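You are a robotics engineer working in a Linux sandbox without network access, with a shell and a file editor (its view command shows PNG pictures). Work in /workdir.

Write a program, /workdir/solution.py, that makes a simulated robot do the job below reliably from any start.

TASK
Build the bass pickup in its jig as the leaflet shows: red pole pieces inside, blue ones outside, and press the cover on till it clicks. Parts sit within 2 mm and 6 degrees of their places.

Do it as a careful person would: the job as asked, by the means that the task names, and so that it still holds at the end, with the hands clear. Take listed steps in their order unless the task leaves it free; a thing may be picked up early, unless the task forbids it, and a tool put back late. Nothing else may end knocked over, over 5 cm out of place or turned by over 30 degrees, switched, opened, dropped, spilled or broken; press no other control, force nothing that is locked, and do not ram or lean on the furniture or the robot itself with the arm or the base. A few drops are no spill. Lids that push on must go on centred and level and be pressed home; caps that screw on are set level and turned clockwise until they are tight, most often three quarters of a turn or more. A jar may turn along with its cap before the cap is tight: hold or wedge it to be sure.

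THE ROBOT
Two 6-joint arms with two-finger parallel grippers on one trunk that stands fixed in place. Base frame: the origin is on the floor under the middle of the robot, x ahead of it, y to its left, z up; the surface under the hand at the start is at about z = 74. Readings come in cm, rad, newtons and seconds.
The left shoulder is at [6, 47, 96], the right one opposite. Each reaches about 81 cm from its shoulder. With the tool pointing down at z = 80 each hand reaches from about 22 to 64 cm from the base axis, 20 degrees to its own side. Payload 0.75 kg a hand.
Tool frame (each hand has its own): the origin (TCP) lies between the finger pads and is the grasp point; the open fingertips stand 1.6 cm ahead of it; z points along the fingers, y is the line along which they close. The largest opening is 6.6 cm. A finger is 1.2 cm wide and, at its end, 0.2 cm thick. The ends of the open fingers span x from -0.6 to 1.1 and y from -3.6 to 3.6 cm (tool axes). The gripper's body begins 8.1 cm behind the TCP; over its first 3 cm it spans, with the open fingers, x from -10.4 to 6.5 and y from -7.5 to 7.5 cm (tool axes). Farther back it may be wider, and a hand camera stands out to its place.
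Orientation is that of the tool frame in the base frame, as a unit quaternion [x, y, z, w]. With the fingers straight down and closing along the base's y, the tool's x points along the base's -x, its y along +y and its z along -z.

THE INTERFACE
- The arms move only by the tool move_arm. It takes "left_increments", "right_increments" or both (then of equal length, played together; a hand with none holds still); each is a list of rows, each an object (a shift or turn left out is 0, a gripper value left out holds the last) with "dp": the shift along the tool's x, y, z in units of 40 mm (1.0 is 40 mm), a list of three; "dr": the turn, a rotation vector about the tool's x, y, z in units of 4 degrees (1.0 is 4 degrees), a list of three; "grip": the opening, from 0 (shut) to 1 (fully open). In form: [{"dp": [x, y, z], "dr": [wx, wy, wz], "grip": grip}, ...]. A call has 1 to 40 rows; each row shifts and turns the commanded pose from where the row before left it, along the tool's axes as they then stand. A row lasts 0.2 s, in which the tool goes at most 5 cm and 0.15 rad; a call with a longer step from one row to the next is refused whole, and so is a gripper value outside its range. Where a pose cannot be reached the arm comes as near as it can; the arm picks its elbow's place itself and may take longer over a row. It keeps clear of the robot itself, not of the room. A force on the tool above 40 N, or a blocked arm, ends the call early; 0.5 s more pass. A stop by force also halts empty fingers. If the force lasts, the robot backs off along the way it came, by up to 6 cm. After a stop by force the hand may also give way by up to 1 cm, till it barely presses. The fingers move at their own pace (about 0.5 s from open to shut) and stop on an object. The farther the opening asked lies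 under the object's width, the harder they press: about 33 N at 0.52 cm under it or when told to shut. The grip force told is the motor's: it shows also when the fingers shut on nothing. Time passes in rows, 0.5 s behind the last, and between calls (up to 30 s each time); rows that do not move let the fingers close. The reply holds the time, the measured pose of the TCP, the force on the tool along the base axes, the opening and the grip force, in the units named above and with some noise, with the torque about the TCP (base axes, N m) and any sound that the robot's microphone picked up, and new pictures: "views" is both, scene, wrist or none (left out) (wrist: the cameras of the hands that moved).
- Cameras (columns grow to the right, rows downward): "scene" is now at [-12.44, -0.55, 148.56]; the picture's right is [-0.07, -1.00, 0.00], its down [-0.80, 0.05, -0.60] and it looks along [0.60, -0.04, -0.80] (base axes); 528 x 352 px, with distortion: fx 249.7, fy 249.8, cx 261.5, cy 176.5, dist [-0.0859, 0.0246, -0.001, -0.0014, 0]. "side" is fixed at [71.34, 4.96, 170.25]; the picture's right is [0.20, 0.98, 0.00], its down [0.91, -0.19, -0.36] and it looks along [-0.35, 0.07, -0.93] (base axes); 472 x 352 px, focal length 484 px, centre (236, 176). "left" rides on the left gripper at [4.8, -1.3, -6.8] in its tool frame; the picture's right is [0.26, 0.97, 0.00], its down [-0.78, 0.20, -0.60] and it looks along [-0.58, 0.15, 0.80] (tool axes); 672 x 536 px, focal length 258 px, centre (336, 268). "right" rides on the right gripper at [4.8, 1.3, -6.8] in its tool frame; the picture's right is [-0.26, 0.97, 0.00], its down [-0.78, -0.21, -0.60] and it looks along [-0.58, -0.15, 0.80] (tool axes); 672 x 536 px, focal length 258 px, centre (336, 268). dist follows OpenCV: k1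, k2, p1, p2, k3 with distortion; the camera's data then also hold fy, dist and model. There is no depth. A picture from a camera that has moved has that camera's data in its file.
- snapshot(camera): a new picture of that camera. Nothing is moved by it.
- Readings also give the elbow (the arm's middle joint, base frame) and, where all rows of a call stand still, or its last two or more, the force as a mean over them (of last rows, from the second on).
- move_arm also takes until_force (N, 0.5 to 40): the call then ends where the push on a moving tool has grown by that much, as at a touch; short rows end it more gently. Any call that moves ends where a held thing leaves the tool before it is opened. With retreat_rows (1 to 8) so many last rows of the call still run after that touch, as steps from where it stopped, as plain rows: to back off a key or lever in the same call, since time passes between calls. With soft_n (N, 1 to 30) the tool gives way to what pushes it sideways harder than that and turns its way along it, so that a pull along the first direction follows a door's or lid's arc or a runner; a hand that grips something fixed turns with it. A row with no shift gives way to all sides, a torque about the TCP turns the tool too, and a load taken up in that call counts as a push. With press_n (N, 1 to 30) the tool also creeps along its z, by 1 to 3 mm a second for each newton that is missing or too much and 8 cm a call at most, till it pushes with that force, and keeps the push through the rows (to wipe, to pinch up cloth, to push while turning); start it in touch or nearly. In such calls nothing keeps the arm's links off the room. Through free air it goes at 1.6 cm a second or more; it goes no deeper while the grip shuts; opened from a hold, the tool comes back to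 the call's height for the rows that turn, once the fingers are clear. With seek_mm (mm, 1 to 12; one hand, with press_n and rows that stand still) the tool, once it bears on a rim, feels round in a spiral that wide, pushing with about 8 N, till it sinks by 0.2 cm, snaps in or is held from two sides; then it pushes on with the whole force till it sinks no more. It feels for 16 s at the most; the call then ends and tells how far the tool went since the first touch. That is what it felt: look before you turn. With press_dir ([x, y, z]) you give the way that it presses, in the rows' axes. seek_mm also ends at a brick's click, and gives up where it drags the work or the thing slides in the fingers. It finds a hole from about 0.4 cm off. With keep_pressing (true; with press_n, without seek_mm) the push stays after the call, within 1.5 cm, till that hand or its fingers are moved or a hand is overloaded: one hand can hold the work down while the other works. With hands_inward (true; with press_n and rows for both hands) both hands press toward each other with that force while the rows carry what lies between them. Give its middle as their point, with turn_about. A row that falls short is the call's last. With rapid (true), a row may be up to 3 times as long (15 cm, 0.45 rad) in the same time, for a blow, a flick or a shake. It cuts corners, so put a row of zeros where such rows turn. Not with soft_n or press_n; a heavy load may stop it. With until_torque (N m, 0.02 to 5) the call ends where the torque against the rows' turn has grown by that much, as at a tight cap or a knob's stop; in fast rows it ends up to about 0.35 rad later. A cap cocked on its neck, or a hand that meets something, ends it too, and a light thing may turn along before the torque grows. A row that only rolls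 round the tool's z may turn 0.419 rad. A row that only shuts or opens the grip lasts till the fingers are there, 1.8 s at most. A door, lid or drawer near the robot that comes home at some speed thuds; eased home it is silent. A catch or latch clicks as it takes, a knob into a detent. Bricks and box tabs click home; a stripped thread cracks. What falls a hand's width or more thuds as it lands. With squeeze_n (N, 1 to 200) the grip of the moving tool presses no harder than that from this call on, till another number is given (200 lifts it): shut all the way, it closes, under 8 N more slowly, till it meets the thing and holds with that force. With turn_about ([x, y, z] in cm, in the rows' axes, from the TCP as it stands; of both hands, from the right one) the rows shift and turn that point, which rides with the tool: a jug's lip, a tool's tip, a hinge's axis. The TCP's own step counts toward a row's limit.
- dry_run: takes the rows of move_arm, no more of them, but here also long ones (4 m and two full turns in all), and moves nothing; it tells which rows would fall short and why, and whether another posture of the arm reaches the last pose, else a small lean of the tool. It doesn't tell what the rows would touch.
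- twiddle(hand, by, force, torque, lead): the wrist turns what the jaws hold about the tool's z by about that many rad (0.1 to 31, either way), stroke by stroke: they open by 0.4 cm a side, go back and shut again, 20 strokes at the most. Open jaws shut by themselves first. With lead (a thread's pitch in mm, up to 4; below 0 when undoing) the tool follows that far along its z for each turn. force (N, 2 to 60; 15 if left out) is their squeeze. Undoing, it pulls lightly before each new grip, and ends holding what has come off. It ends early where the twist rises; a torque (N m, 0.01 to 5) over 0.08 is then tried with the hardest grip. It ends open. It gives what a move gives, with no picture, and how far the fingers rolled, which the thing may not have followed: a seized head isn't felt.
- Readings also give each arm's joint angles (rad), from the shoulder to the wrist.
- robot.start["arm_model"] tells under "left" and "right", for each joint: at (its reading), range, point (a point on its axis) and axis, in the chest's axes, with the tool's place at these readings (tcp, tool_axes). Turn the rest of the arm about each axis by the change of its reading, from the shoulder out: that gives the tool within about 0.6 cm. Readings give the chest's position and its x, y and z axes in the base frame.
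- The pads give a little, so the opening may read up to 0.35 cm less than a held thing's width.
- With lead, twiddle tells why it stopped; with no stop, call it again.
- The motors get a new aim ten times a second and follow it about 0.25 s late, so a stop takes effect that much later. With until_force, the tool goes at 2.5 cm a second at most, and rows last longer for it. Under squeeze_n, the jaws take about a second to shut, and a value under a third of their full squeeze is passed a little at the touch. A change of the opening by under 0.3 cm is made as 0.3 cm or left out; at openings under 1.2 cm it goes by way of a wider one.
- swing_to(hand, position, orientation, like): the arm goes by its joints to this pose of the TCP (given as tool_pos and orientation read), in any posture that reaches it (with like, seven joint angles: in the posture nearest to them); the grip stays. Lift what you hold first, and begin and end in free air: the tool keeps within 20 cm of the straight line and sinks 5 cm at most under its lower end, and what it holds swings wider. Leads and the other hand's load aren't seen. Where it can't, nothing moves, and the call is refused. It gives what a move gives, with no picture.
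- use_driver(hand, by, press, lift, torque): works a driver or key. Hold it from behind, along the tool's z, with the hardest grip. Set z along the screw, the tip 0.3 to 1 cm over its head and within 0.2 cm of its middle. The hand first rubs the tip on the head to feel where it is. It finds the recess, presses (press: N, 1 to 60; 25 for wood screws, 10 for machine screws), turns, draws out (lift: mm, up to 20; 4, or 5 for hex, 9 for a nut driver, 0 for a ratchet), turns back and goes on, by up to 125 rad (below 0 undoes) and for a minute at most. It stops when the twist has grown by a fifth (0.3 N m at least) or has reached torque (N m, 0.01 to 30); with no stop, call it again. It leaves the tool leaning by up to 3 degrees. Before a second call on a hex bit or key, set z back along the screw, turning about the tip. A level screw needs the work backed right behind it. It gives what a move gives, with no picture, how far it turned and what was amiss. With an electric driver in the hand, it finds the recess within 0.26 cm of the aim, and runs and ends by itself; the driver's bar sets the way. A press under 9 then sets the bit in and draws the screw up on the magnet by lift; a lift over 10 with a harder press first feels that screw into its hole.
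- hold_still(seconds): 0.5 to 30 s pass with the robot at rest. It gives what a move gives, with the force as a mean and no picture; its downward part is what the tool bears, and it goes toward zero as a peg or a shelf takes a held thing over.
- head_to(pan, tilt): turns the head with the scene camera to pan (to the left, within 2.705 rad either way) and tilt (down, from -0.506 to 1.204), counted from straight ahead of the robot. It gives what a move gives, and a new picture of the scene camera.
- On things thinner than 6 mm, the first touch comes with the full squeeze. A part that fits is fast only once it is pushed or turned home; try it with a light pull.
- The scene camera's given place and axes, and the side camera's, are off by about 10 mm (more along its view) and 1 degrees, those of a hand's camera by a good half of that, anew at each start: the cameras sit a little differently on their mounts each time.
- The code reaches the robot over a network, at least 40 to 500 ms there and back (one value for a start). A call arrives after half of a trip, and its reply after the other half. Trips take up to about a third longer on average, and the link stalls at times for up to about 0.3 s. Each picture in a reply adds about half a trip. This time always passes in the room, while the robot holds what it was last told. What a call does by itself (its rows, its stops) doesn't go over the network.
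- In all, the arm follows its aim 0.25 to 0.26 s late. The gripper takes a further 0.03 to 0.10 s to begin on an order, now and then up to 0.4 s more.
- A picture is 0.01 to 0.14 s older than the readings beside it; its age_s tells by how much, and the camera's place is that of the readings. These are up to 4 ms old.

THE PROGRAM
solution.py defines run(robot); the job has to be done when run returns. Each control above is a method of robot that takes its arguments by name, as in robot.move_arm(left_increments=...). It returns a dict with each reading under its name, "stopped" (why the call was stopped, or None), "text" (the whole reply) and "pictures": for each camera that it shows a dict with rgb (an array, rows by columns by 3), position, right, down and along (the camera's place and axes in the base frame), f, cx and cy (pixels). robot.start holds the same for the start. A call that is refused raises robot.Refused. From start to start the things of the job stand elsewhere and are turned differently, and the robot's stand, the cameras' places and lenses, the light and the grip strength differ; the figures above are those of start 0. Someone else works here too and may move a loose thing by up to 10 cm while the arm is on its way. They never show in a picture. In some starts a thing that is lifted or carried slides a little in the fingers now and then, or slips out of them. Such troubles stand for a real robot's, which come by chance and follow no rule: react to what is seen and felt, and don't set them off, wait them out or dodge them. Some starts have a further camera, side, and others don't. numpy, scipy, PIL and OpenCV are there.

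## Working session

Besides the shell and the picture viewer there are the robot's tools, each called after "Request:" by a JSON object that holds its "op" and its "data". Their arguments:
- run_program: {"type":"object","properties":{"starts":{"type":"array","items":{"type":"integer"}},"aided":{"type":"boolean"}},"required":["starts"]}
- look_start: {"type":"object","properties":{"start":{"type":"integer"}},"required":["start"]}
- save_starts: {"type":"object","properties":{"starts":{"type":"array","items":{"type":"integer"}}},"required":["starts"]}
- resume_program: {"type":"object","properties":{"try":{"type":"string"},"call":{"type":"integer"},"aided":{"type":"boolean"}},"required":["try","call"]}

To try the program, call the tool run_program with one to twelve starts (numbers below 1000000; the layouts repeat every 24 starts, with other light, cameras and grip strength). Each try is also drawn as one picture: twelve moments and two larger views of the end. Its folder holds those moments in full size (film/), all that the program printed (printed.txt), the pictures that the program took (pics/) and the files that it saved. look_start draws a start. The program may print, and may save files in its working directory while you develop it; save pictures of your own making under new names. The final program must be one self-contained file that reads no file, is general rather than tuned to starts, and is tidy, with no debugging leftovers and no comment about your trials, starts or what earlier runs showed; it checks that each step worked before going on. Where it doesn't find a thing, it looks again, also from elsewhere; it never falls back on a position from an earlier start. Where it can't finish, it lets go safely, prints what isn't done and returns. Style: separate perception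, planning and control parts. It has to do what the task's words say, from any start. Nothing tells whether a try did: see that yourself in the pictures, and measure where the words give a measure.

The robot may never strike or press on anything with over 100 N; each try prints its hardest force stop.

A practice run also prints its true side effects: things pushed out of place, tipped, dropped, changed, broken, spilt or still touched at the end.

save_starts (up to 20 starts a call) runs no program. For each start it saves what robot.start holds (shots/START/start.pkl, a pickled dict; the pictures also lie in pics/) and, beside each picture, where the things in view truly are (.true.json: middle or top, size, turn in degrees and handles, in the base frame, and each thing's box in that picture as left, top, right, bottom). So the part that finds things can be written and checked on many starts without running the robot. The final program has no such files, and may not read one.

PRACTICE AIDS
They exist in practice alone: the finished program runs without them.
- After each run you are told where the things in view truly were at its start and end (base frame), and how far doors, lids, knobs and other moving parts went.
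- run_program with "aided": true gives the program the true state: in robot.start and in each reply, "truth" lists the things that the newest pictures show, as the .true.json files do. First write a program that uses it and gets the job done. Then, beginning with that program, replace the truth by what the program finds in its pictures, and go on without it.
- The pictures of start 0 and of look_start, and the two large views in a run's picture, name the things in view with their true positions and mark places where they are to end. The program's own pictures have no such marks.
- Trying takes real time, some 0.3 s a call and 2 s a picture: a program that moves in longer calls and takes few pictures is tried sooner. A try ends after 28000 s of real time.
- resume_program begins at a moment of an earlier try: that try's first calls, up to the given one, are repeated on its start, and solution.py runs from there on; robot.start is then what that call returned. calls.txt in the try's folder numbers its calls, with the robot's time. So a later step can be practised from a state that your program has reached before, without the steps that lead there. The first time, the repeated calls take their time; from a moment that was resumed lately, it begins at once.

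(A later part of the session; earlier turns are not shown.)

```bash
cd /workdir; cat src/f_bench.py src/h_control.py
```

```text
# ======================================================================================
# Perception: the state of the bench
# ======================================================================================


def share_shown(view, thing, screens):
    shape = thing.shape
    points = shape.paint.corners if thing.is_pole else shape.top.points
    return view.sees(apply(thing.T, points), screens, 0.15).mean()


def measure_loose(views, thing, screens):
    """The pose of a loose thing that is near where it is thought to be, or None."""
    if thing.is_pole:
        pixel = paint_near(views[-1], thing)
        score, T = (0, None) if pixel is None else pole_at(views, thing.name, pixel, screens)
        return T if score > 0.6 else None
    fit = fit_slab(views, thing.shape, thing.T, screens, thing.is_flat)
    return fit.T if min(fit.support(HOLES), fit.support(OUTLINE)) > 0.5 else None


def slid(load, x):
    """The pose of a held part that has shifted and turned by x between the pads."""
    return turned_about(load.T, TIP - (0, 0, 0.4), x)


def fit_held(view, load, x=(0,) * 6, freedom=1):
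    spread = (0.15 * freedom, 0.08, 0.12 * freedom ** 0.5, 0.008, 0.04 * freedom, 0.012)
    return fit_model([view], load.shape, lambda x: view.tool @ slid(load, x), spread,
                     (8, 6, 4, 3, 2, 2), x=x)


def measure_held_slab(view, load):
    fits = [fit_held(view, load)]
    if fits[0].support(OUTLINE, HOLES) < 0.75:
        ways = [load.T[:3, 0] * d for d in (0.5, 1, 2)] + [(0.4, 0, 0), (0, 0, 0.5)]
        fits += [fit_held(view, load, (*np.multiply(way, sense), 0, turn, 0), 4) for way in ways
                 for sense in (-1, 1) for turn in (0, -0.25, 0.25)]
    fit = max(fits, key=lambda fit: fit.support(OUTLINE, HOLES) + 0.03 * (fit is fits[0]))
    return inv(view.tool) @ fit.T if fit.support(OUTLINE, HOLES) > 0.5 else None


def paint_judge(view, pole, before, behind):
    """A function that tells, from 0 to 1, how well a pose of a pole explains its colour.

    The solids before it may hide it, those behind it have the same colour.
    """
    corner = np.rint(view.project(pole.middle)).astype(int) - 60
    window = np.s_[corner[1]:corner[1] + 120, corner[0]:corner[0] + 120]
    rgb = cv2.GaussianBlur(view.rgb[window], (0, 0), 0.8)
    colour = rgb @ np.float32(pole.shape.colour) / (rgb.max(axis=2) + 15)
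    level = max(np.quantile(colour[38:82, 38:82], 0.85), 0.12)
    painted = np.clip(colour / level * 4 - 1.4, 0, 1)
    shown = ~view.silhouette(before)[window]
    own = shown & ~view.silhouette(behind, 2)[window] & (np.hypot(*np.mgrid[-60:60, -60:60]) < 36)

    def judge(T):
        pixels = np.rint(16 * (view.project(apply(T, pole.shape.paint.corners)) - corner))
        inside = cv2.fillConvexPoly(np.zeros((120, 120), np.uint8),
                                    cv2.convexHull(pixels.astype(np.int32)), 1, shift=4) > 0
        covered = inside & shown
        return painted[covered].sum() / (covered.sum() + painted[own & ~inside].sum() + 1)

    return judge


def measure_held_pole(view, load, others, screens):
    """Seen end on, a pole's edges say little of its tilt; the patch of its colour says more."""
    eye = apply(inv(view.tool), view.eye)
    side = np.sign(eye[1])
    near_tip = finger_piece(*FINGER_SECTIONS[:2], side).moved(
        view.tool @ shift(y=side * load.shape.radius))
    judge = paint_judge(view, load.moved(view.tool), [near_tip], others)
    view = copy.copy(view)
    view.screens = screens + [near_tip.moved(shift(*0.1 * side * view.tool[:3, 1]))]
    fit = fit_held(view, load)
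    along = unit((load.middle - eye) * (1, 0, 1))
    across = np.cross((0, 1, 0), along)
    moves = [np.r_[a * across + b * along + (0, fit.x[1], 0), 0, turn * DEG, 0]
             for a in np.arange(-0.96, 1, 0.08) for b in np.arange(-0.6, 1, 0.3)
             for turn in (*range(-30, 31, 5), *range(40, 91, 10), *range(-90, -39, 10))]

    def worth(T, x):
        return judge(T) - 0.1 * norm(x[:3]) - 0.08 * abs(x[4]) ** 0.5

    move = max(moves, key=lambda x: worth(view.tool @ slid(load, x), x))
    moved = fit_held(view, Thing(load.name, slid(load, move)))
    if (worth(moved.T, move + moved.x) + 0.3 * moved.support(OUTLINE)
            > worth(fit.T, fit.x) + 0.3 * fit.support(OUTLINE) + 0.1):
        fit = moved
    return inv(view.tool) @ fit.T if min(judge(fit.T), fit.support(OUTLINE)) > 0.5 else None


class Bench:
    """What stands on the table, as far as it is known."""

    def __init__(self):
        self.calibration = Calibration()
        self.leaflet = self.rack = self.plate = None
        self.loose = []                 # in the base frame
        self.fitted = []                # in the plate's axes

    @property
    def jig(self):
        return self.calibration.jig

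    def fixtures(self):
        if self.jig is None:
            return []
        leaflet = self.jig @ shift(0, 7, -PLATE_TOP) if self.leaflet is None else self.leaflet
        rack = [] if self.rack is None else [s.moved(self.rack) for s in (RACK.solid, RACK_FLANGE)]
        return [LEAFLET.solid.moved(leaflet)] + rack + [solid.moved(self.jig) for solid in JIG]

    def screens(self, but=None):
        return (self.fixtures() + [part.solid.moved(self.plate) for part in self.fitted]
                + [thing.solid for thing in self.loose if thing is not but])

    def obstacles(self, but=None):
        return [TABLE, ROBOT_BASE] + self.screens(but)

    def missing(self):
        """The names of the parts whose place is not known."""
        return list((Counter(name for name, _ in STEPS)
                     - Counter(thing.name for thing in self.loose + self.fitted)).elements())

    def find_fixtures(self, views):
        if self.leaflet is None:
            self.leaflet = find_leaflet(views, self.jig)
        if self.rack is None:
            self.rack = find_rack(views, self.fixtures())

    def remeasure(self, view, screens=()):
        """Measures the loose things in view anew, and forgets those that are gone."""
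        for thing in list(self.loose):
            distance, others = norm(thing.middle - view.eye), self.screens(thing) + list(screens)
            if distance < min(thing.seen_from + 10, 32) and share_shown(view, thing, others) > 0.9:
                T = measure_loose([view], thing, others)
                if T is None:
                    self.loose.remove(thing)
                elif distance < thing.seen_from + 3:
                    thing.T, thing.seen_from = T, distance

    def discover(self, view, anywhere):
        """Adds the missing parts that a picture shows: on the table, or lying anywhere."""
        placed = self.loose + [part.moved(self.plate) for part in self.fitted]
        known, spotted = self.screens(), []
        shown = ~view.silhouette(known[:1] + [thing.solid for thing in placed if thing.is_pole], 2)
        for name in ("red pole", "blue pole"):
            for pixel in paint_spots(view, name, shown):
                score, T = pole_at([view], name, pixel, known)
                spotted += [Thing(name, T)] * int(score > 0.72)
        slabs = {SHAPES[name] for name in self.missing()} & {COIL, COVER}
        spotted += spot_slabs(view, slabs, known, flat=True)
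        if anywhere and not any(thing.name in self.missing() for thing in spotted):
            spotted += spot_slabs(view, slabs, known[:1], flat=False)
        for thing in spotted:
            wanted = thing.is_pole or thing.name in self.missing()
            apart = all(norm(thing.middle - other.middle) > 0.8 for other in placed)
            if wanted and apart and share_shown(view, thing, known) > 0.6:
                thing.seen_from = norm(thing.middle - view.eye)
                self.loose.append(thing)
                placed.append(thing)

    def measure_held(self, view, load):
        """The pose of a part in the fingers, in tool axes, or None."""
        if not load.is_pole:
            return measure_held_slab(view, load)
        placed = self.loose + [part.moved(self.plate) for part in self.fitted]
        return measure_held_pole(
            view, load, [thing.shape.paint.moved(thing.T) for thing in placed if thing.name == load.name],
            [thing.solid for thing in placed if thing.shape is COIL])

    def measure_plate(self, view, screens=()):
        """Finds the baseplate, which has some play in the jig; tells whether that worked."""
        fit = fit_free([view], Assembly(self.fitted), self.jig, (0.12, 0.12, 0.025),
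                       (0.003, 0.003, 0.012), screens=screens)
        found = fit.matched.sum() > 25 and fit.support() > 0.5
        if found:
            self.plate = fit.T
        return found

    def measure_seat(self, view, seat, screens):
        """Where a seat is; a pole's hole is found from the coil that it is in."""
        T = self.plate @ seat
        for coil in self.fitted:
            if coil.shape is COIL and coil.solid.distance(seat[:3, 3] + 0.5 * UP) < -0.5:
                others = [part.solid.moved(self.plate) for part in self.fitted if part is not coil]
                fit = fit_free([view], COIL, self.plate @ coil.T, (0.03, 0.03, 0.005),
                               (0.002, 0.002, 0.008), reaches=(3, 2, 2), screens=screens + others)
                T = fit.T @ inv(coil.T) @ seat
        return pose(rot_z(yaw_of(T)), T[:3, 3])

    def measure_fitted(self, view, part):
        """The pose of a part that is on its seat or straight above it, or None."""
        thing = part.moved(self.plate)
        others = [other.solid.moved(self.plate) for other in self.fitted
                  if part.is_pole or other.is_pole]
        across = unit(np.cross(UP, view.eye - thing.middle))

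        def place(x):
            return turned_about(thing.T, thing.middle, np.r_[x[0] * UP + x[1] * across, x[2:]])

        turn = 0.004 if part.is_pole else 0.02
        fit = max((fit_model([view], part.shape, place, (0.5, 0.06, turn, turn, turn), (5, 4, 3, 2, 2),
                             others, (height, 0, 0, 0, 0)) for height in (0, 0.4, 0.8)),
                  key=lambda fit: fit.support(OUTLINE, HOLES))
        painted = not part.is_pole or paint_overlap(view, part.name, fit.T, others) > 0.5
        return fit.T if painted and fit.support(OUTLINE, HOLES) > 0.5 else None

# ======================================================================================
# Control
# ======================================================================================

HARDEST_PRESS = 31.0        # N; one more step stays under the robot's force stop


class Trouble(Exception):
    """A step did not work out."""


class Slipped(Trouble):
    """The part has left the fingers."""


class Missing(Trouble):
    """No part of the kind that is needed was found in reach."""


def stride(a, b):
    """The step between two poses, as a share of what one row may do."""
    step = untwist(inv(a) @ b)
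    return max(norm(step[:3]) / 4.5, norm(step[3:]) / 0.147)


class Arm:
    """Moves one arm so that its tool truly gets where it is sent.

    A joint rests while its command lies within a band round its reading. The command is
    therefore put at the band's edge, on the side to which the joint is to turn.
    """

    def __init__(self, robot, side):
        self.robot, self.side = robot, side
        self.model = ArmModel(robot.start, side)
        self.chain = self.model.chain
        self.command = self.chain.at_start
        self.drift = np.zeros(6)        # of the bands' middles from where they are expected
        self.sinking = 0.0              # the shoulder's lead when it was last seen going down
        self.load = None                # the part in the fingers, in tool axes
        self.clicked = False
        self.note(robot.start)

    def note(self, reply):
        self.reply = reply
        turn = Rotation.from_quat(reply[self.side + "_orientation"]).as_matrix()
        self.q = self.chain.inverse(pose(turn, reply[self.side + "_tool_pos"]))
        self.opening = reply[self.side + "_gripper_width"]
        self.force = norm(reply[self.side + "_contact_force"])
        self.clicked |= bool(re.search("heard:.*(snap|click)", reply.get("text", "")))

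    @property
    def tool(self):
        return self.model.tool(self.q)

    def band(self, q):
        """The middle and half the width of each joint's band."""
        lever = self.chain.gravity_levers(q)[0]
        return (np.array([0, 16 - 30 * lever, 2, 0, -2, 0]) / 1000,
                np.array([3, 6 + 11 * abs(lever), 6, 2, 3, 2]) / 1000)

    def row_to(self, T):
        step, self.command = untwist(inv(self.command) @ T), T
        return {"dp": (step[:3] / 4).tolist(), "dr": (step[3:] / (4 * DEG)).round(6).tolist()}

    def rows_to(self, aim):
        """As few rows as will take the command to these joint angles."""
        start = self.chain.inverse(self.command)
        for count in itertools.count(1):
            poses = [self.chain.forward(q) for q in np.linspace(start, aim, count + 1)[1:]]
            if all(stride(a, b) < 1 for a, b in zip([self.command] + poses, poses)):
                return [self.row_to(T) for T in poses]

    def send(self, rows, **options):
        for first in range(0, len(rows), 40):
            self.note(self.robot.move_arm(**{self.side + "_increments": rows[first:first + 40]},
                                          **options))
            stopped, short = self.reply["stopped"], "hand out of reach" in self.reply["text"]
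            if short and not stopped:
                self.swing_up()
            if stopped or short:
                self.command = self.chain.forward(self.q)
            if self.load and not self.holds(self.load):
                name, self.load = self.load.name, None
                raise Slipped(f"the {name} slipped out of the fingers")
            if stopped or short:
                raise Trouble(stopped or f"the {self.side} hand fell short of its aim")

    def swing_up(self):
        """A row that falls short leaves the command unknown; after a swing it is the reading."""
        T = raised(self.chain.forward(self.q), 1.5)
        with contextlib.suppress(self.robot.Refused):
            self.note(self.robot.swing_to(
                hand=self.side, position=T[:3, 3].tolist(),
                orientation=Rotation.from_matrix(T[:3, :3]).as_quat().tolist(),
                like=self.reply[self.side + "_joint angles"]))

    def holds(self, thing):
        return -PAD_GIVE - 0.1 < self.opening - thing.shape.width < 0.25 + 0.6 * (not thing.is_pole)

    def follow(self, path, opening=None, **options):
        """Runs through a list of joint readings, taking up each joint's slack first."""
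        rows, here, sense = [], self.q, np.zeros(6)

        def aim(q):
            middle, half = self.band(q)
            return q + middle + half * sense

        for q in path:
            last, sense = sense, np.where(abs(q - here) > 0.002, np.sign(q - here), sense)
            if sense[1] != last[1]:
                rows += self.rows_to(aim(here))
            rows += self.rows_to(aim(q))
            here = q
        if opening is not None:
            rows[0]["grip"] = float(np.clip(opening / FULL_OPENING, 0, 1))
        self.drift = np.zeros(6)
        self.send(rows + [{"dp": [0, 0, 0]}], **options)

    def straight(self, start, goal, step):
        """Joint readings along a straight line."""
        count = int(norm((goal - start)[:3, 3]) / step) + 1
        middle = tip_of(start)
        change = np.r_[tip_of(goal) - middle, untwist(goal @ inv(start))[3:]]
        return [self.model.joints_for(turned_about(start, middle, change * t))
                for t in np.linspace(0, 1, count + 1)[1:]]

    def slide(self, goal, step=0.6):
        self.follow(self.straight(self.tool, goal, step))

    def approach(self, goal):
        """Comes down to the goal from straight above, so that the shoulder ends up sinking."""
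        above = raised(goal, 1.5)
        self.follow(self.straight(self.tool, above, 0.6) + self.straight(above, goal, 0.3))
        self.sinking = (self.chain.inverse(self.command) - self.q)[1]

    def travel(self, goal, obstacles, opening=None):
        """Goes up, across and down to the goal."""
        widest, load = max(self.opening, opening or 0), self.load and self.load.solid.corners
        stations = plan_route(self.model, self.tool, goal, widest, obstacles, load)
        if stations is None:
            raise Trouble(f"no free way for the {self.side} hand")
        across = stations[:1]
        for q, ahead in itertools.pairwise(joint_path(stations, 0.015)):
            if stride(*map(self.chain.forward, (across[-1], ahead))) > 0.85:
                across.append(q)
        self.follow(self.straight(self.tool, lifted(self.tool), 1.2)[:-1] + across + stations[-1:]
                    + self.straight(lifted(goal), goal, 0.8), opening)

    def push(self, way, step=0.15, **options):
        """Shifts the command without turning it."""
        count = int(norm(way) / step) + 1
        self.send([self.row_to(shift(*np.divide(way, count)) @ self.command) for _ in range(count)],
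                  **options)

    def nudge(self, held, goal, down):
        """One small step that keeps a pose, given in tool axes, plumb over the goal.

        The shoulder, which has the widest band, only ever lowers the hand. Of the other
        joints, those are turned that gain most for the slack that they must take up.
        """
        scale = np.array([0.025, 0.025, 0.15, 0.012, 0.012, 0.006])

        def error(q):
            T = self.model.tool(q) @ held
            return np.r_[(T - goal)[:3, 3], untwist(T @ inv(goal))[3:]] / scale

        aim = self.chain.inverse(self.command)
        middle, half = self.band(self.q)
        half, lead = 0.7 * half, aim - self.q - middle
        if abs(lead).max() > 0.08:
            raise Trouble(f"the {self.side} hand is held up")
        self.drift = np.clip(self.drift, lead - half, lead + half)
        miss, J = jacobian(error, self.q)
        sink = -down / (J[2, 1] * scale[2])
        miss = (0.8 * miss + J[:, 1] * sink) * (1, 1, 0, 1, 1, 1)
        options = []
        for moving in itertools.product((0, 1), [0], *[(0, 1)] * 4):
            K = J * moving
            turn = -np.linalg.solve(K.T @ K + np.eye(6) / 0.02 ** 2, K.T @ miss)
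            slack = np.sign(turn) * half - lead + self.drift
            cost = norm(miss + K @ turn) ** 2 + norm(turn / 0.02) ** 2 + 0.5 * sum(moving)
            options.append((cost + norm(slack * moving / 0.012) ** 2, turn + slack))
        step = min(options, key=lambda option: option[0])[1]
        step[1] = self.q[1] + self.sinking + sink - aim[1]
        self.send(self.rows_to(aim + step))

    def lower(self, held, goal, stop, entry=None, rubs=12):
        """Brings a pose, given in tool axes, down the plumb line till it is stop above the goal.

        Where it is held up at the entry, it is rubbed lightly round the line.
        Gives the height that it got to.
        """
        heights, rub = [], 0
        for _ in range(30 + rubs):
            miss = (self.tool @ held - goal)[:3, 3]
            heights.append(miss[2])
            above = miss[2] - (stop if entry is None else entry)
            stalled = len(heights) > 3 and heights[-4] - miss[2] < 0.1
            if miss[2] < stop + 0.05 or rub >= rubs:
                break
            if above < -CAUGHT and stalled:
                rub += 4
                self.nudge(held, goal, 0.3)
            elif above < 0.25 and (stalled or rub and above > -0.25):
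                rub += 1
                reach, angle = 0.03 * np.sqrt(rub) * (entry is not None), 2.4 * rub
                self.nudge(held, shift(reach * np.cos(angle), reach * np.sin(angle)) @ goal,
                           0.25 + 0.01 * rub)
            elif above < -0.25 or above < 0.5 and norm(miss[:2]) < (0.1 if entry is None else 0.05):
                self.push(-np.clip(miss[2] - stop, 0.08, 0.14) * UP)
            else:
                self.nudge(held, goal, np.clip(0.22 * above, 0.08, 0.4) + 0.15 * stalled)
        return heights[-1]

    @property
    def inward(self):
        return unit((self.chain.shoulder - self.tool[:3, 3]) * (1, 1, 0))

    def bear_down(self, depth):
        """Presses on what the fingers touch till it clicks, or the command is depth beyond it.

        The loaded arm gives way upward and outward, so the command goes down and inward.
        """
        way, steps = 0.6 * (0.3 * self.inward - UP), 0
        while steps * 0.6 < depth and not self.clicked and self.force < HARDEST_PRESS:
            self.push(way, 0.2)
            steps += 1
        self.push(-steps * way, 0.6)

    def grip(self, opening):
        self.send([{"grip": float(np.clip(opening / FULL_OPENING, 0, 1))}])

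    def look(self):
        picture = self.robot.snapshot(camera=self.side)["pictures"][self.side]
        view = self.model.view(picture, self.opening + (PAD_GIVE if self.load else 0))
        self.q = view.q
        return view
```

```bash
cd /workdir; cat src/g_planning.py
```

```text
# ======================================================================================
# Planning
# ======================================================================================

LONGEST_SPAN = 60.0
JOINT_MARGINS = np.array([0.18, 0.025, 0.18, 0.18, 0.18, 0.18])
TRAVEL_HEIGHT = TABLE_Z + 7.0       # of the fingertips
HOVER = 2.5                         # above a grasp

# How far the fingers' lowest corner reaches below the top of a part that they hold.
GRIP_DEPTH = {"black coil": 0.65, "cream coil": 0.42, "cover": 1.0, "red pole": 0.8, "blue pole": 0.8}
GRASP_PLAY, TIGHT_PLAY, RELEASE_PLAY = 1.6, 0.75, 0.55      # the opening beyond a part's width
CAUGHT = 0.38                       # a part that is this far in its seat can only go on down
PRESSING_CORNER = TIP - (TIP_HALF_WIDTH, 0, 0)


def raised(T, height):
    return shift(z=height) @ T


def tip_of(tool):
    return apply(tool, TIP)


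@functools.lru_cache(64)
def hand_shape(opening):
    """The hand's bodies, and points on their edges."""
    fingers = finger_solids(opening)
    points = [s.outline(0.3 if s.corners[:, 2].max() > 0 else 1.0) for s in fingers + HAND_BODY]
    return fingers + HAND_BODY, np.unique(np.vstack(points).round(3), axis=0)


def clearance(tool, opening, obstacles, load=None):
    """The least distance of the hand, and of the points that it carries, from the obstacles."""
    solids, points = hand_shape(round(opening, 1))
    points = apply(tool, points if load is None else np.vstack([points, load]))
    least = 10.0
    for obstacle in obstacles:
        if obstacle.distance(tool[:3, 3]) < 24:
            least = min(least, obstacle.distance(points).min())
        if least < 0:
            break
        if obstacle.distance(tool[:3, 3]) < 12 and obstacle is not TABLE:
            corners = apply(inv(tool), obstacle.corners)
            least = min(least, *(solid.distance(corners).min() for solid in solids))
    return least


def strain(model, tool, tolerance=0.0):
    """How awkward a pose is for an arm; infinite where it is out of reach by over tolerance."""
    span, q = model.chain.span(tool), model.joints_for(tool)
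    room = np.min(np.minimum(q - model.chain.low, model.chain.high - q) / JOINT_MARGINS)
    if span > LONGEST_SPAN + tolerance or room < 1 - tolerance or q[4] < 0.22 - 0.1 * tolerance:
        return np.inf
    mishaps = sum(np.exp(-norm(untwist(inv(T) @ tool) / (9, 9, 9, 0.2, 0.2, 0.3)) ** 2)
                  for T in model.shunned)
    return ((max(span - 56.5, 0) / 2) ** 2 + (max(0.55 - q[4], 0) / 0.2) ** 2
            + max(2.6 - room, 0) + 2.5 * mishaps)


def lifted(tool):
    return raised(tool, max(TRAVEL_HEIGHT - tip_of(tool)[2], 0))


def joint_path(stations, step):
    """Joint angles from station to station, no joint turning by more than step at a time."""
    return [a + (b - a) * t for a, b in zip(stations, stations[1:])
            for t in np.linspace(0, 1, int(abs(b - a).max() / step) + 2)[1:]]


def plan_route(model, start, goal, opening, obstacles, load=None):
    """Stations in joint angles from one pose to another, clear of the obstacles, or None."""
    first, last = model.joints_for(lifted(start)), model.joints_for(lifted(goal))
    margin = min(2.0, *(clearance(model.tool(q), opening, obstacles, load) - 0.2
                        for q in (first, last)))
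    halfway = model.tool((first + last) / 2)
    inward = unit((model.chain.shoulder - halfway[:3, 3]) * (1, 1, 0))
    for up, back in ((0, 0), (3, 0), (5, 5), (9, 10), (14, 15), (20, 20)):
        via = (first + last) / 2
        via[:3] = model.joints_for(shift(*(up * UP + back * inward)) @ halfway)[:3]
        stations = [first, via, last] if up else [first, last]
        if all(clearance(model.tool(q), opening, obstacles, load) > margin
               for q in joint_path(stations, 0.07)):
            return stations
    return None


def aimed_at(model, point, heading, lean, distance):
    """The tool pose from which the camera has the point clear of the fingers."""
    spot = apply(model.mount, unit(np.array([0, -0.55, 1.0])) * distance)
    return pose(hand_axes(heading, lean), point) @ shift(*-spot)


def bearing(model, point):
    x, y, _ = point - model.chain.shoulder
    return np.arctan2(y, x)


def plate_view(model, jig, taken, obstacles, margin):
    """The view of the baseplate in the posture that is most unlike those taken so far."""
    rim, options = apply(jig, PLATE.top.points), []
    for turn, lean, distance in itertools.product(range(-165, 180, 30), (-40, -25, 5, 20, 35),
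                                                  (15, 18, 22, 28)):
        tool = aimed_at(model, jig[:3, 3], bearing(model, jig[:3, 3]) + turn * DEG, lean * DEG,
                        distance)
        if strain(model, tool) < 3:
            q = model.joints_for(tool)
            novelty = min([norm((q - other) * (3, 2, 2, 1, 2, 0.5)) for other in taken], default=0)
            options.append((0.06 * distance - novelty, tool))
    for _, tool in sorted(options, key=lambda option: option[0]):
        if (clearance(tool, FULL_OPENING, obstacles) > margin
                and model.camera(tool, FULL_OPENING).sees(rim, margin=margin / 10).mean() > 0.9):
            return tool
    return None


def table_cells():
    cells = np.array([(x, y, TABLE_Z + 1) for x in np.arange(*WORK_AREA[:, 0], 3.0)
                      for y in np.arange(*WORK_AREA[:, 1], 3.0)])
    return cells[on_table(cells, -2)]


def well_seen(camera, points, screens):
    sight = camera.eye - points
    return (camera.sees(points, screens, 0.8) & (norm(sight, axis=1) < 34)
            & (unit(sight)[:, 2] > 0.55))


def search_view(model, cells, weights, bench, random):
    """The worth and the tool pose of the view that shows most of the weighted cells."""
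    options, leaflet = [], bench.fixtures()[:1]
    for cell in random.choice(cells, 14, p=weights / weights.sum()):
        for turn, lean in itertools.product(range(-150, 151, 60), (-40, -25, 5, 20)):
            tool = aimed_at(model, cell, bearing(model, cell) + turn * DEG, lean * DEG, 24)
            if strain(model, tool) < 3 and tip_of(tool)[2] > TRAVEL_HEIGHT + 2:
                seen = well_seen(model.camera(tool, FULL_OPENING), cells, leaflet)
                options.append((weights[seen].sum(), tool))
    for worth, tool in sorted(options, key=lambda option: -option[0]):
        if clearance(tool, FULL_OPENING, bench.obstacles()) > 3:
            return worth, tool
    return 0, None


def seat_view(model, load, seat, bench):
    """The tool pose above a seat from which the held part hides least of the work."""
    above = raised(seat, entry_height(load.name) + 2.4) @ inv(load.T)
    across = unit(above[:3, 1] * (1, 1, 0))
    assembly, options = Assembly(bench.fitted), []
    for a, b in itertools.product((0, -2.5, 2.5, -5, 5), (0, -2.5, 2.5)):
        tool = shift(*(a * across + b * np.cross(UP, across))) @ above
        if strain(model, tool) < 5 and clearance(tool, load.shape.width, bench.obstacles(),
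                                                 load.solid.corners) > 1.0:
            camera = model.camera(tool, load.shape.width)
            points = apply(bench.plate, assembly.edges(apply(inv(bench.plate), camera.eye)).points)
            shown = camera.sees(points, [load.solid.moved(tool)], 0.2).sum()
            options.append((min(shown, 110) - 6 * np.hypot(a, b), tool))
    return max(options, key=lambda option: option[0], default=(0, above))[1]


def inspection_view(model, tool, thing, bench):
    """A pose near the tool's from which the camera sees a fitted part at a slant."""
    rim, options = apply(bench.plate, PLATE.top.points), []
    for offset in itertools.product(range(-9, 10, 3), range(-9, 10, 3), (0, 3)):
        moved = shift(*offset) @ lifted(tool)
        if strain(model, moved) < 3:
            camera = model.camera(moved, FULL_OPENING)
            sight = camera.eye - thing.middle
            shown = 2 * share_shown(camera, thing, []) + camera.sees(rim).mean()
            slant = np.arccos(unit(sight)[2])
            options.append((abs(slant / DEG - 35) / 12 + norm(sight) / 6 - 3 * shown, moved))
    for _, moved in sorted(options, key=lambda option: option[0]):
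        if clearance(moved, FULL_OPENING, bench.obstacles()) > 1.2:
            return moved
    return lifted(tool)


def press_pose(model, point, obstacles):
    """The easiest pose in which the shut fingers' lowest corner is on a point, or None."""
    options = []
    for heading, lean in itertools.product(range(0, 360, 10), range(9, 46, 3)):
        tool = pose(hand_axes(heading * DEG, -lean * DEG), point) @ shift(*-PRESSING_CORNER)
        cost = strain(model, tool) + strain(model, lifted(tool)) / 2 + (lean / 28) ** 2
        if cost < np.inf:
            room = clearance(tool, 0.0, obstacles)
            options.append((cost + 12 * max(0.45 - room, 0), room, tool))
    return min((option for option in options if option[1] > 0), key=lambda option: option[0],
               default=[None])[-1]


def entry_height(name):
    """How high above its seat a part meets what it has to slip into or over."""
    return PIN_HEIGHT if SHAPES[name] is COIL else COIL.height


def release_height(name):
    """How high above its seat a part is let go, with the fingers clear of the coils' tops."""
    if name in ("black coil", "cover"):
        return 0.12
    return max(GRIP_DEPTH[name] - SHAPES[name].height + COIL.height + 0.2, 0.45)


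def seatings(name, seat, plate):
    """Each pose in which a part can enter its seat, and the height at which to let it go.

    The level one comes first. Tipping a part toward the robot shortens the reach; it is then
    let go as soon as it is caught.
    """
    yield seat, release_height(name)
    for degrees in {COIL: (3, 6, 8), COVER: (2, 4)}.get(SHAPES[name], ()):
        yield (turned_about(seat, seat[:3, 3], np.r_[0, 0, 0, degrees * DEG * plate[:3, 0]]),
               max(release_height(name), entry_height(name) - 2.4 / degrees))


def plan_seating(model, load, seat, bench):
    """The pose and the height at which to let a held part go over its seat, or None."""
    opening, entry = load.shape.width + RELEASE_PLAY, entry_height(load.name)
    for tolerance in (0, 0.5):
        for goal, lowest in seatings(load.name, seat, bench.plate):
            for height in np.arange(lowest - 0.05, entry - 0.17, 0.03):
                tool = raised(goal, height) @ inv(load.T)
                if strain(model, tool, tolerance) == np.inf:
                    break
                if clearance(tool, opening, bench.obstacles()) > 0.04:
                    return goal, height
    return None


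@dataclass(eq=False)
class Grasp:
    """A way to hold a part: the tool's pose in the part's axes."""
    model: ArmModel
    tool: np.ndarray
    cost: float
    skew: float = 0.0               # the shutting fingers turn the part by this much
    play: float = GRASP_PLAY

    @property
    def taking(self):
        """The tool's pose in the part's axes before the fingers shut."""
        return pose(rot_z(self.skew)) @ self.tool

    def opening(self, shape):
        return FULL_OPENING if self.skew else min(shape.width + self.play, FULL_OPENING)


def grasps_of(thing, models):
    """All grasps with the fingers on the part's two sides."""
    shape = thing.shape
    if thing.is_lying:
        yield from lying_grasps(shape, models, (42, 45, 48, 51), (0.6,))
        return
    offsets = (0,) if thing.is_pole else (0, -1, 1, -2, 2, -2.8, 2.8)
    for model, degrees, side, offset in itertools.product(models, range(6, 55, 3), (-1, 1), offsets):
        lean = side * degrees * DEG
        bite = GRIP_DEPTH[thing.name] - TIP_HALF_WIDTH * abs(np.sin(lean))
        tool = pose(hand_axes(0, lean), (offset, 0, shape.height - bite)) @ shift(*-TIP)
        yield Grasp(model, tool, (degrees / 28) ** 2 + (offset / 1.6) ** 2 + (side > 0) * 1.5)


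def lying_grasps(rod, models, angles, bites):
    """Grasps of a lying pole, at these angles to its axis and this far from its top."""
    for model, degrees, side, bite in itertools.product(models, angles, (-1, 1), bites):
        lean = side * degrees * DEG
        offset = side * (0.3 - TIP_HALF_WIDTH * abs(np.cos(lean)))
        tool = pose(hand_axes(0, lean), (offset, 0, rod.height - bite)) @ shift(*-TIP)
        yield Grasp(model, tool, ((degrees - 90) / 28) ** 2 + (bite - 0.9) ** 2 + (side > 0) * 1.5)


def skewed(grasps, thing):
    """Grasps askew to a part's sides, for parts that lie too far away to be taken squarely."""
    skews = {COIL: (12, 20, 28, 36), COVER: (8, 14)}.get(thing.shape, ())
    return [replace(grasp, cost=grasp.cost + (skew / 12) ** 2, skew=side * skew * DEG)
            for grasp in grasps for skew in skews for side in (-1, 1)
            if 0.45 < abs(grasp.tool[0, 2]) < 0.7 and abs(tip_of(grasp.tool)[0]) < 2.5]


def tightened(grasps):
    """The same grasps with the fingers barely open, for parts that have close neighbours."""
    return [replace(grasp, play=TIGHT_PLAY) for grasp in grasps]


def equivalents(T, shape):
    """The poses in which a part looks the same."""
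    turns = 24 if isinstance(shape, Rod) and tilt_of(T) < 45 * DEG else 2
    return [T @ pose(rot_z(2 * np.pi * k / turns)) for k in range(turns)]


class Site:
    """A place where a thing is taken, left or fitted, and the hand's room there."""

    def __init__(self, bench, thing, T, use):
        self.thing, self.shape, self.use = thing, thing.shape, use
        self.poses, self.obstacles = equivalents(T, thing.shape), bench.obstacles(thing)
        self.reached, self.checked = {}, {}

    def tool(self, T, grasp):
        return T @ (grasp.taking if self.use == "take" else grasp.tool)

    def options(self, grasp):
        """The strain and the number of each pose of the part in which the grasp is in reach."""
        if grasp not in self.reached:
            costs = [strain(grasp.model, self.tool(T, grasp)) for T in self.poses]
            self.reached[grasp] = sorted((cost, k) for k, cost in enumerate(costs) if cost < np.inf)
        return self.reached[grasp]

    def room(self, T, grasp):
        """How near the hand, and a part that it turns, come to anything on the way down."""
        opening = self.shape.width + RELEASE_PLAY if self.use == "fit" else grasp.opening(self.shape)
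        tool, swept = self.tool(T, grasp), None
        if grasp.skew and self.use == "take":
            swept = apply(inv(grasp.tool), self.shape.rim[0][::4] + 0.6 * UP)
        return min(clearance(raised(tool, h), opening, self.obstacles, swept)
                   for h in (0, 0.7, 1.5, HOVER, 5))

    def best(self, grasp):
        """The cost and the part's pose of the best approach; crowded ones cost more."""
        if grasp not in self.checked:
            best = np.inf, None
            for cost, k in self.options(grasp):
                T = self.poses[k]
                if cost < best[0] and strain(grasp.model, lifted(self.tool(T, grasp))) < np.inf:
                    room = self.room(T, grasp)
                    cost += 12 * max(0.45 - room, 0) if room > 0.03 else np.inf
                    if cost < best[0]:
                        best = cost, T
            self.checked[grasp] = best
        return self.checked[grasp]


@dataclass
class Carry:
    """One pick and place: the grasp, and the part's poses before and after."""
    grasp: Grasp
    source: np.ndarray
    target: np.ndarray
    cost: float
    thing: Thing
    to_seat: bool


def plan_carry(grasps, source, target):
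    """The easiest carry from one site to another, or None."""
    bounds = []
    for grasp in grasps:
        there = target.options(grasp)
        here = source.options(grasp) if there else []
        if here:
            bounds.append((grasp.cost + there[0][0] + here[0][0], grasp))
    best = None
    for bound, grasp in sorted(bounds, key=lambda item: item[0]):
        if best and bound >= best.cost:
            break
        leaving, after = target.best(grasp)
        taking, before = source.best(grasp) if leaving < np.inf else (np.inf, None)
        cost = grasp.cost + taking + leaving
        if cost < (best.cost if best else np.inf):
            best = Carry(grasp, before, after, cost, source.thing, target.use == "fit")
    return best


def free_places(bench, thing):
    """Poses on open table that both hands reach, the roomiest first."""
    spots = np.array([(x, y, TABLE_Z) for x in range(32, 47, 2) for y in range(-12, 13, 3)])
    room = np.min([solid.distance(spots + 0.4 * UP) for solid in bench.screens(thing)], axis=0)
    worth = np.minimum(room - thing.shape.length / 2, 5) - 0.08 * norm(spots[:, :2] - (38, 0), axis=1)
    for k in np.argsort(-worth)[:12:2]:
        for yaw in (0,) if thing.is_pole else (90, 60, 120, 30, 150, 0):
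            T = pose(rot_z(yaw * DEG), spots[k])
            outline = apply(T, thing.shape.solid.outline(0.5) if not thing.is_pole else [(0, 0, 0.5)])
            if min(solid.distance(outline).min() for solid in bench.screens(thing)) > 1.5:
                yield T


def resting_place(bench, model, tool, load):
    """Where to leave a part, however it sits in the fingers: upright if that can be done."""
    grasp, places = Grasp(model, inv(load.T), 0), list(free_places(bench, load))
    for T in places:
        cost, T = Site(bench, load, T, "leave").best(grasp)
        if cost < np.inf:
            return T
    for T in places:
        T = pose((tool @ load.T)[:3, :3], T[:3, 3])
        T = raised(T, TABLE_Z - apply(T, load.shape.solid.corners)[:, 2].min())
        if strain(model, T @ grasp.tool) < np.inf:
            return T
    return None


def plan_relay(bench, thing, grasps, final, target):
    """The cost and the first leg of the easiest way to the seat by way of the open table."""
    source, relays = Site(bench, thing, thing.T, "take"), []
    grasps = [grasp for grasp in grasps if source.options(grasp)]
    for T in free_places(bench, thing) if grasps else ():
        place = Site(bench, thing, T, "leave")
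        first = plan_carry(grasps, source, place)
        second = first and plan_carry(final, place, target)
        if second:
            relays.append((second.cost + 0.5 * first.cost, first))
        if len(relays) >= (1 if thing.is_pole else 5):
            break
    return min(relays, key=lambda relay: relay[0], default=(np.inf, None))


def plan_laying(bench, models, thing):
    """A carry that lays a lying pole on the open table, where it can then be stood up."""
    rod, source = thing.shape, Site(bench, thing, thing.T, "take")
    wide = list(lying_grasps(rod, models, range(45, 136, 15), (0.9, 0.5, 1.3, 0.2, 1.6)))
    grasps = ([grasp for grasp in wide if source.best(grasp)[0] < np.inf]
              or [grasp for grasp in tightened(wide) if source.best(grasp)[0] < np.inf])
    raising = list(grasps_of(thing, models))
    for T in free_places(bench, thing) if grasps else ():
        upright, options = Site(bench, thing, T, "leave"), []
        for yaw in range(0, 360, 30):
            lying = T @ pose(rot_z(yaw * DEG) @ rot_y(np.pi / 2), rod.radius * UP)
            place = Site(bench, thing, lying @ shift(z=-rod.height / 2), "leave")
            first = plan_carry(grasps, source, place)
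            second = first and plan_carry(raising, place, upright)
            if second:
                options.append((first.cost + second.cost, first))
        if options:
            return min(options, key=lambda option: option[0])[1]
    return None


def plan_way(bench, models, things, T):
    """The next carry that brings one of some like things to T, or to where that is easier."""
    name = things[0].name
    target = Site(bench, things[0] if len(things) == 1 else Thing(name, T), T, "fit")
    final = [grasp for grasp in grasps_of(Thing(name, T), models)
             if grasp.tool[0, 2] < 0 and target.options(grasp)]
    direct = [plan_carry(final, Site(bench, thing, thing.T, "take"), target)
              for thing in things if tilt_of(thing.T) < 25 * DEG]
    best = min(filter(None, direct), key=lambda carry: carry.cost, default=None)
    if not final or best and (best.cost < 8 or best.thing.moves):
        return best
    for thing in sorted(things, key=lambda thing: thing.moves):
        grasps = list(grasps_of(thing, models))
        cost, carry = plan_relay(bench, thing, grasps, final, target)
        for others in (skewed(grasps, thing), tightened(grasps)):
            if not carry and not best:
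                cost, carry = plan_relay(bench, thing, others, final, target)
        if not carry and not best and thing.is_lying:
            carry = plan_laying(bench, models, thing)
        if carry and (best is None or cost < best.cost):
            return carry
    return best


def plan_step(bench, models, name, seat):
    """The next carry for a step of the leaflet, or None."""
    things = [thing for thing in bench.loose if thing.name == name]
    for T, height in seatings(name, bench.plate @ seat, bench.plate) if things else ():
        carry = plan_way(bench, models, things, raised(T, height))
        if carry:
            return carry
    return None


def plan_clearing(bench, models):
    """A carry that brings out a pole that the filled jig would put out of reach, or None."""
    filled = Solid.box((-4.3, 4.3), (-2.3, 2.3), (0, 2.1)).moved(bench.jig)
    for thing in bench.loose:
        if thing.is_pole and not thing.moves and filled.distance(thing.middle) < 16:
            grasps = list(grasps_of(thing, models))
            later = Site(bench, thing, thing.T, "take")
            later.obstacles.append(filled)
            if all(later.best(grasp)[0] > 5 for grasp in grasps):
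                source = Site(bench, thing, thing.T, "take")
                for T in free_places(bench, thing):
                    carry = plan_carry(grasps, source, Site(bench, thing, T, "leave"))
                    if carry:
                        return carry
    return None
```

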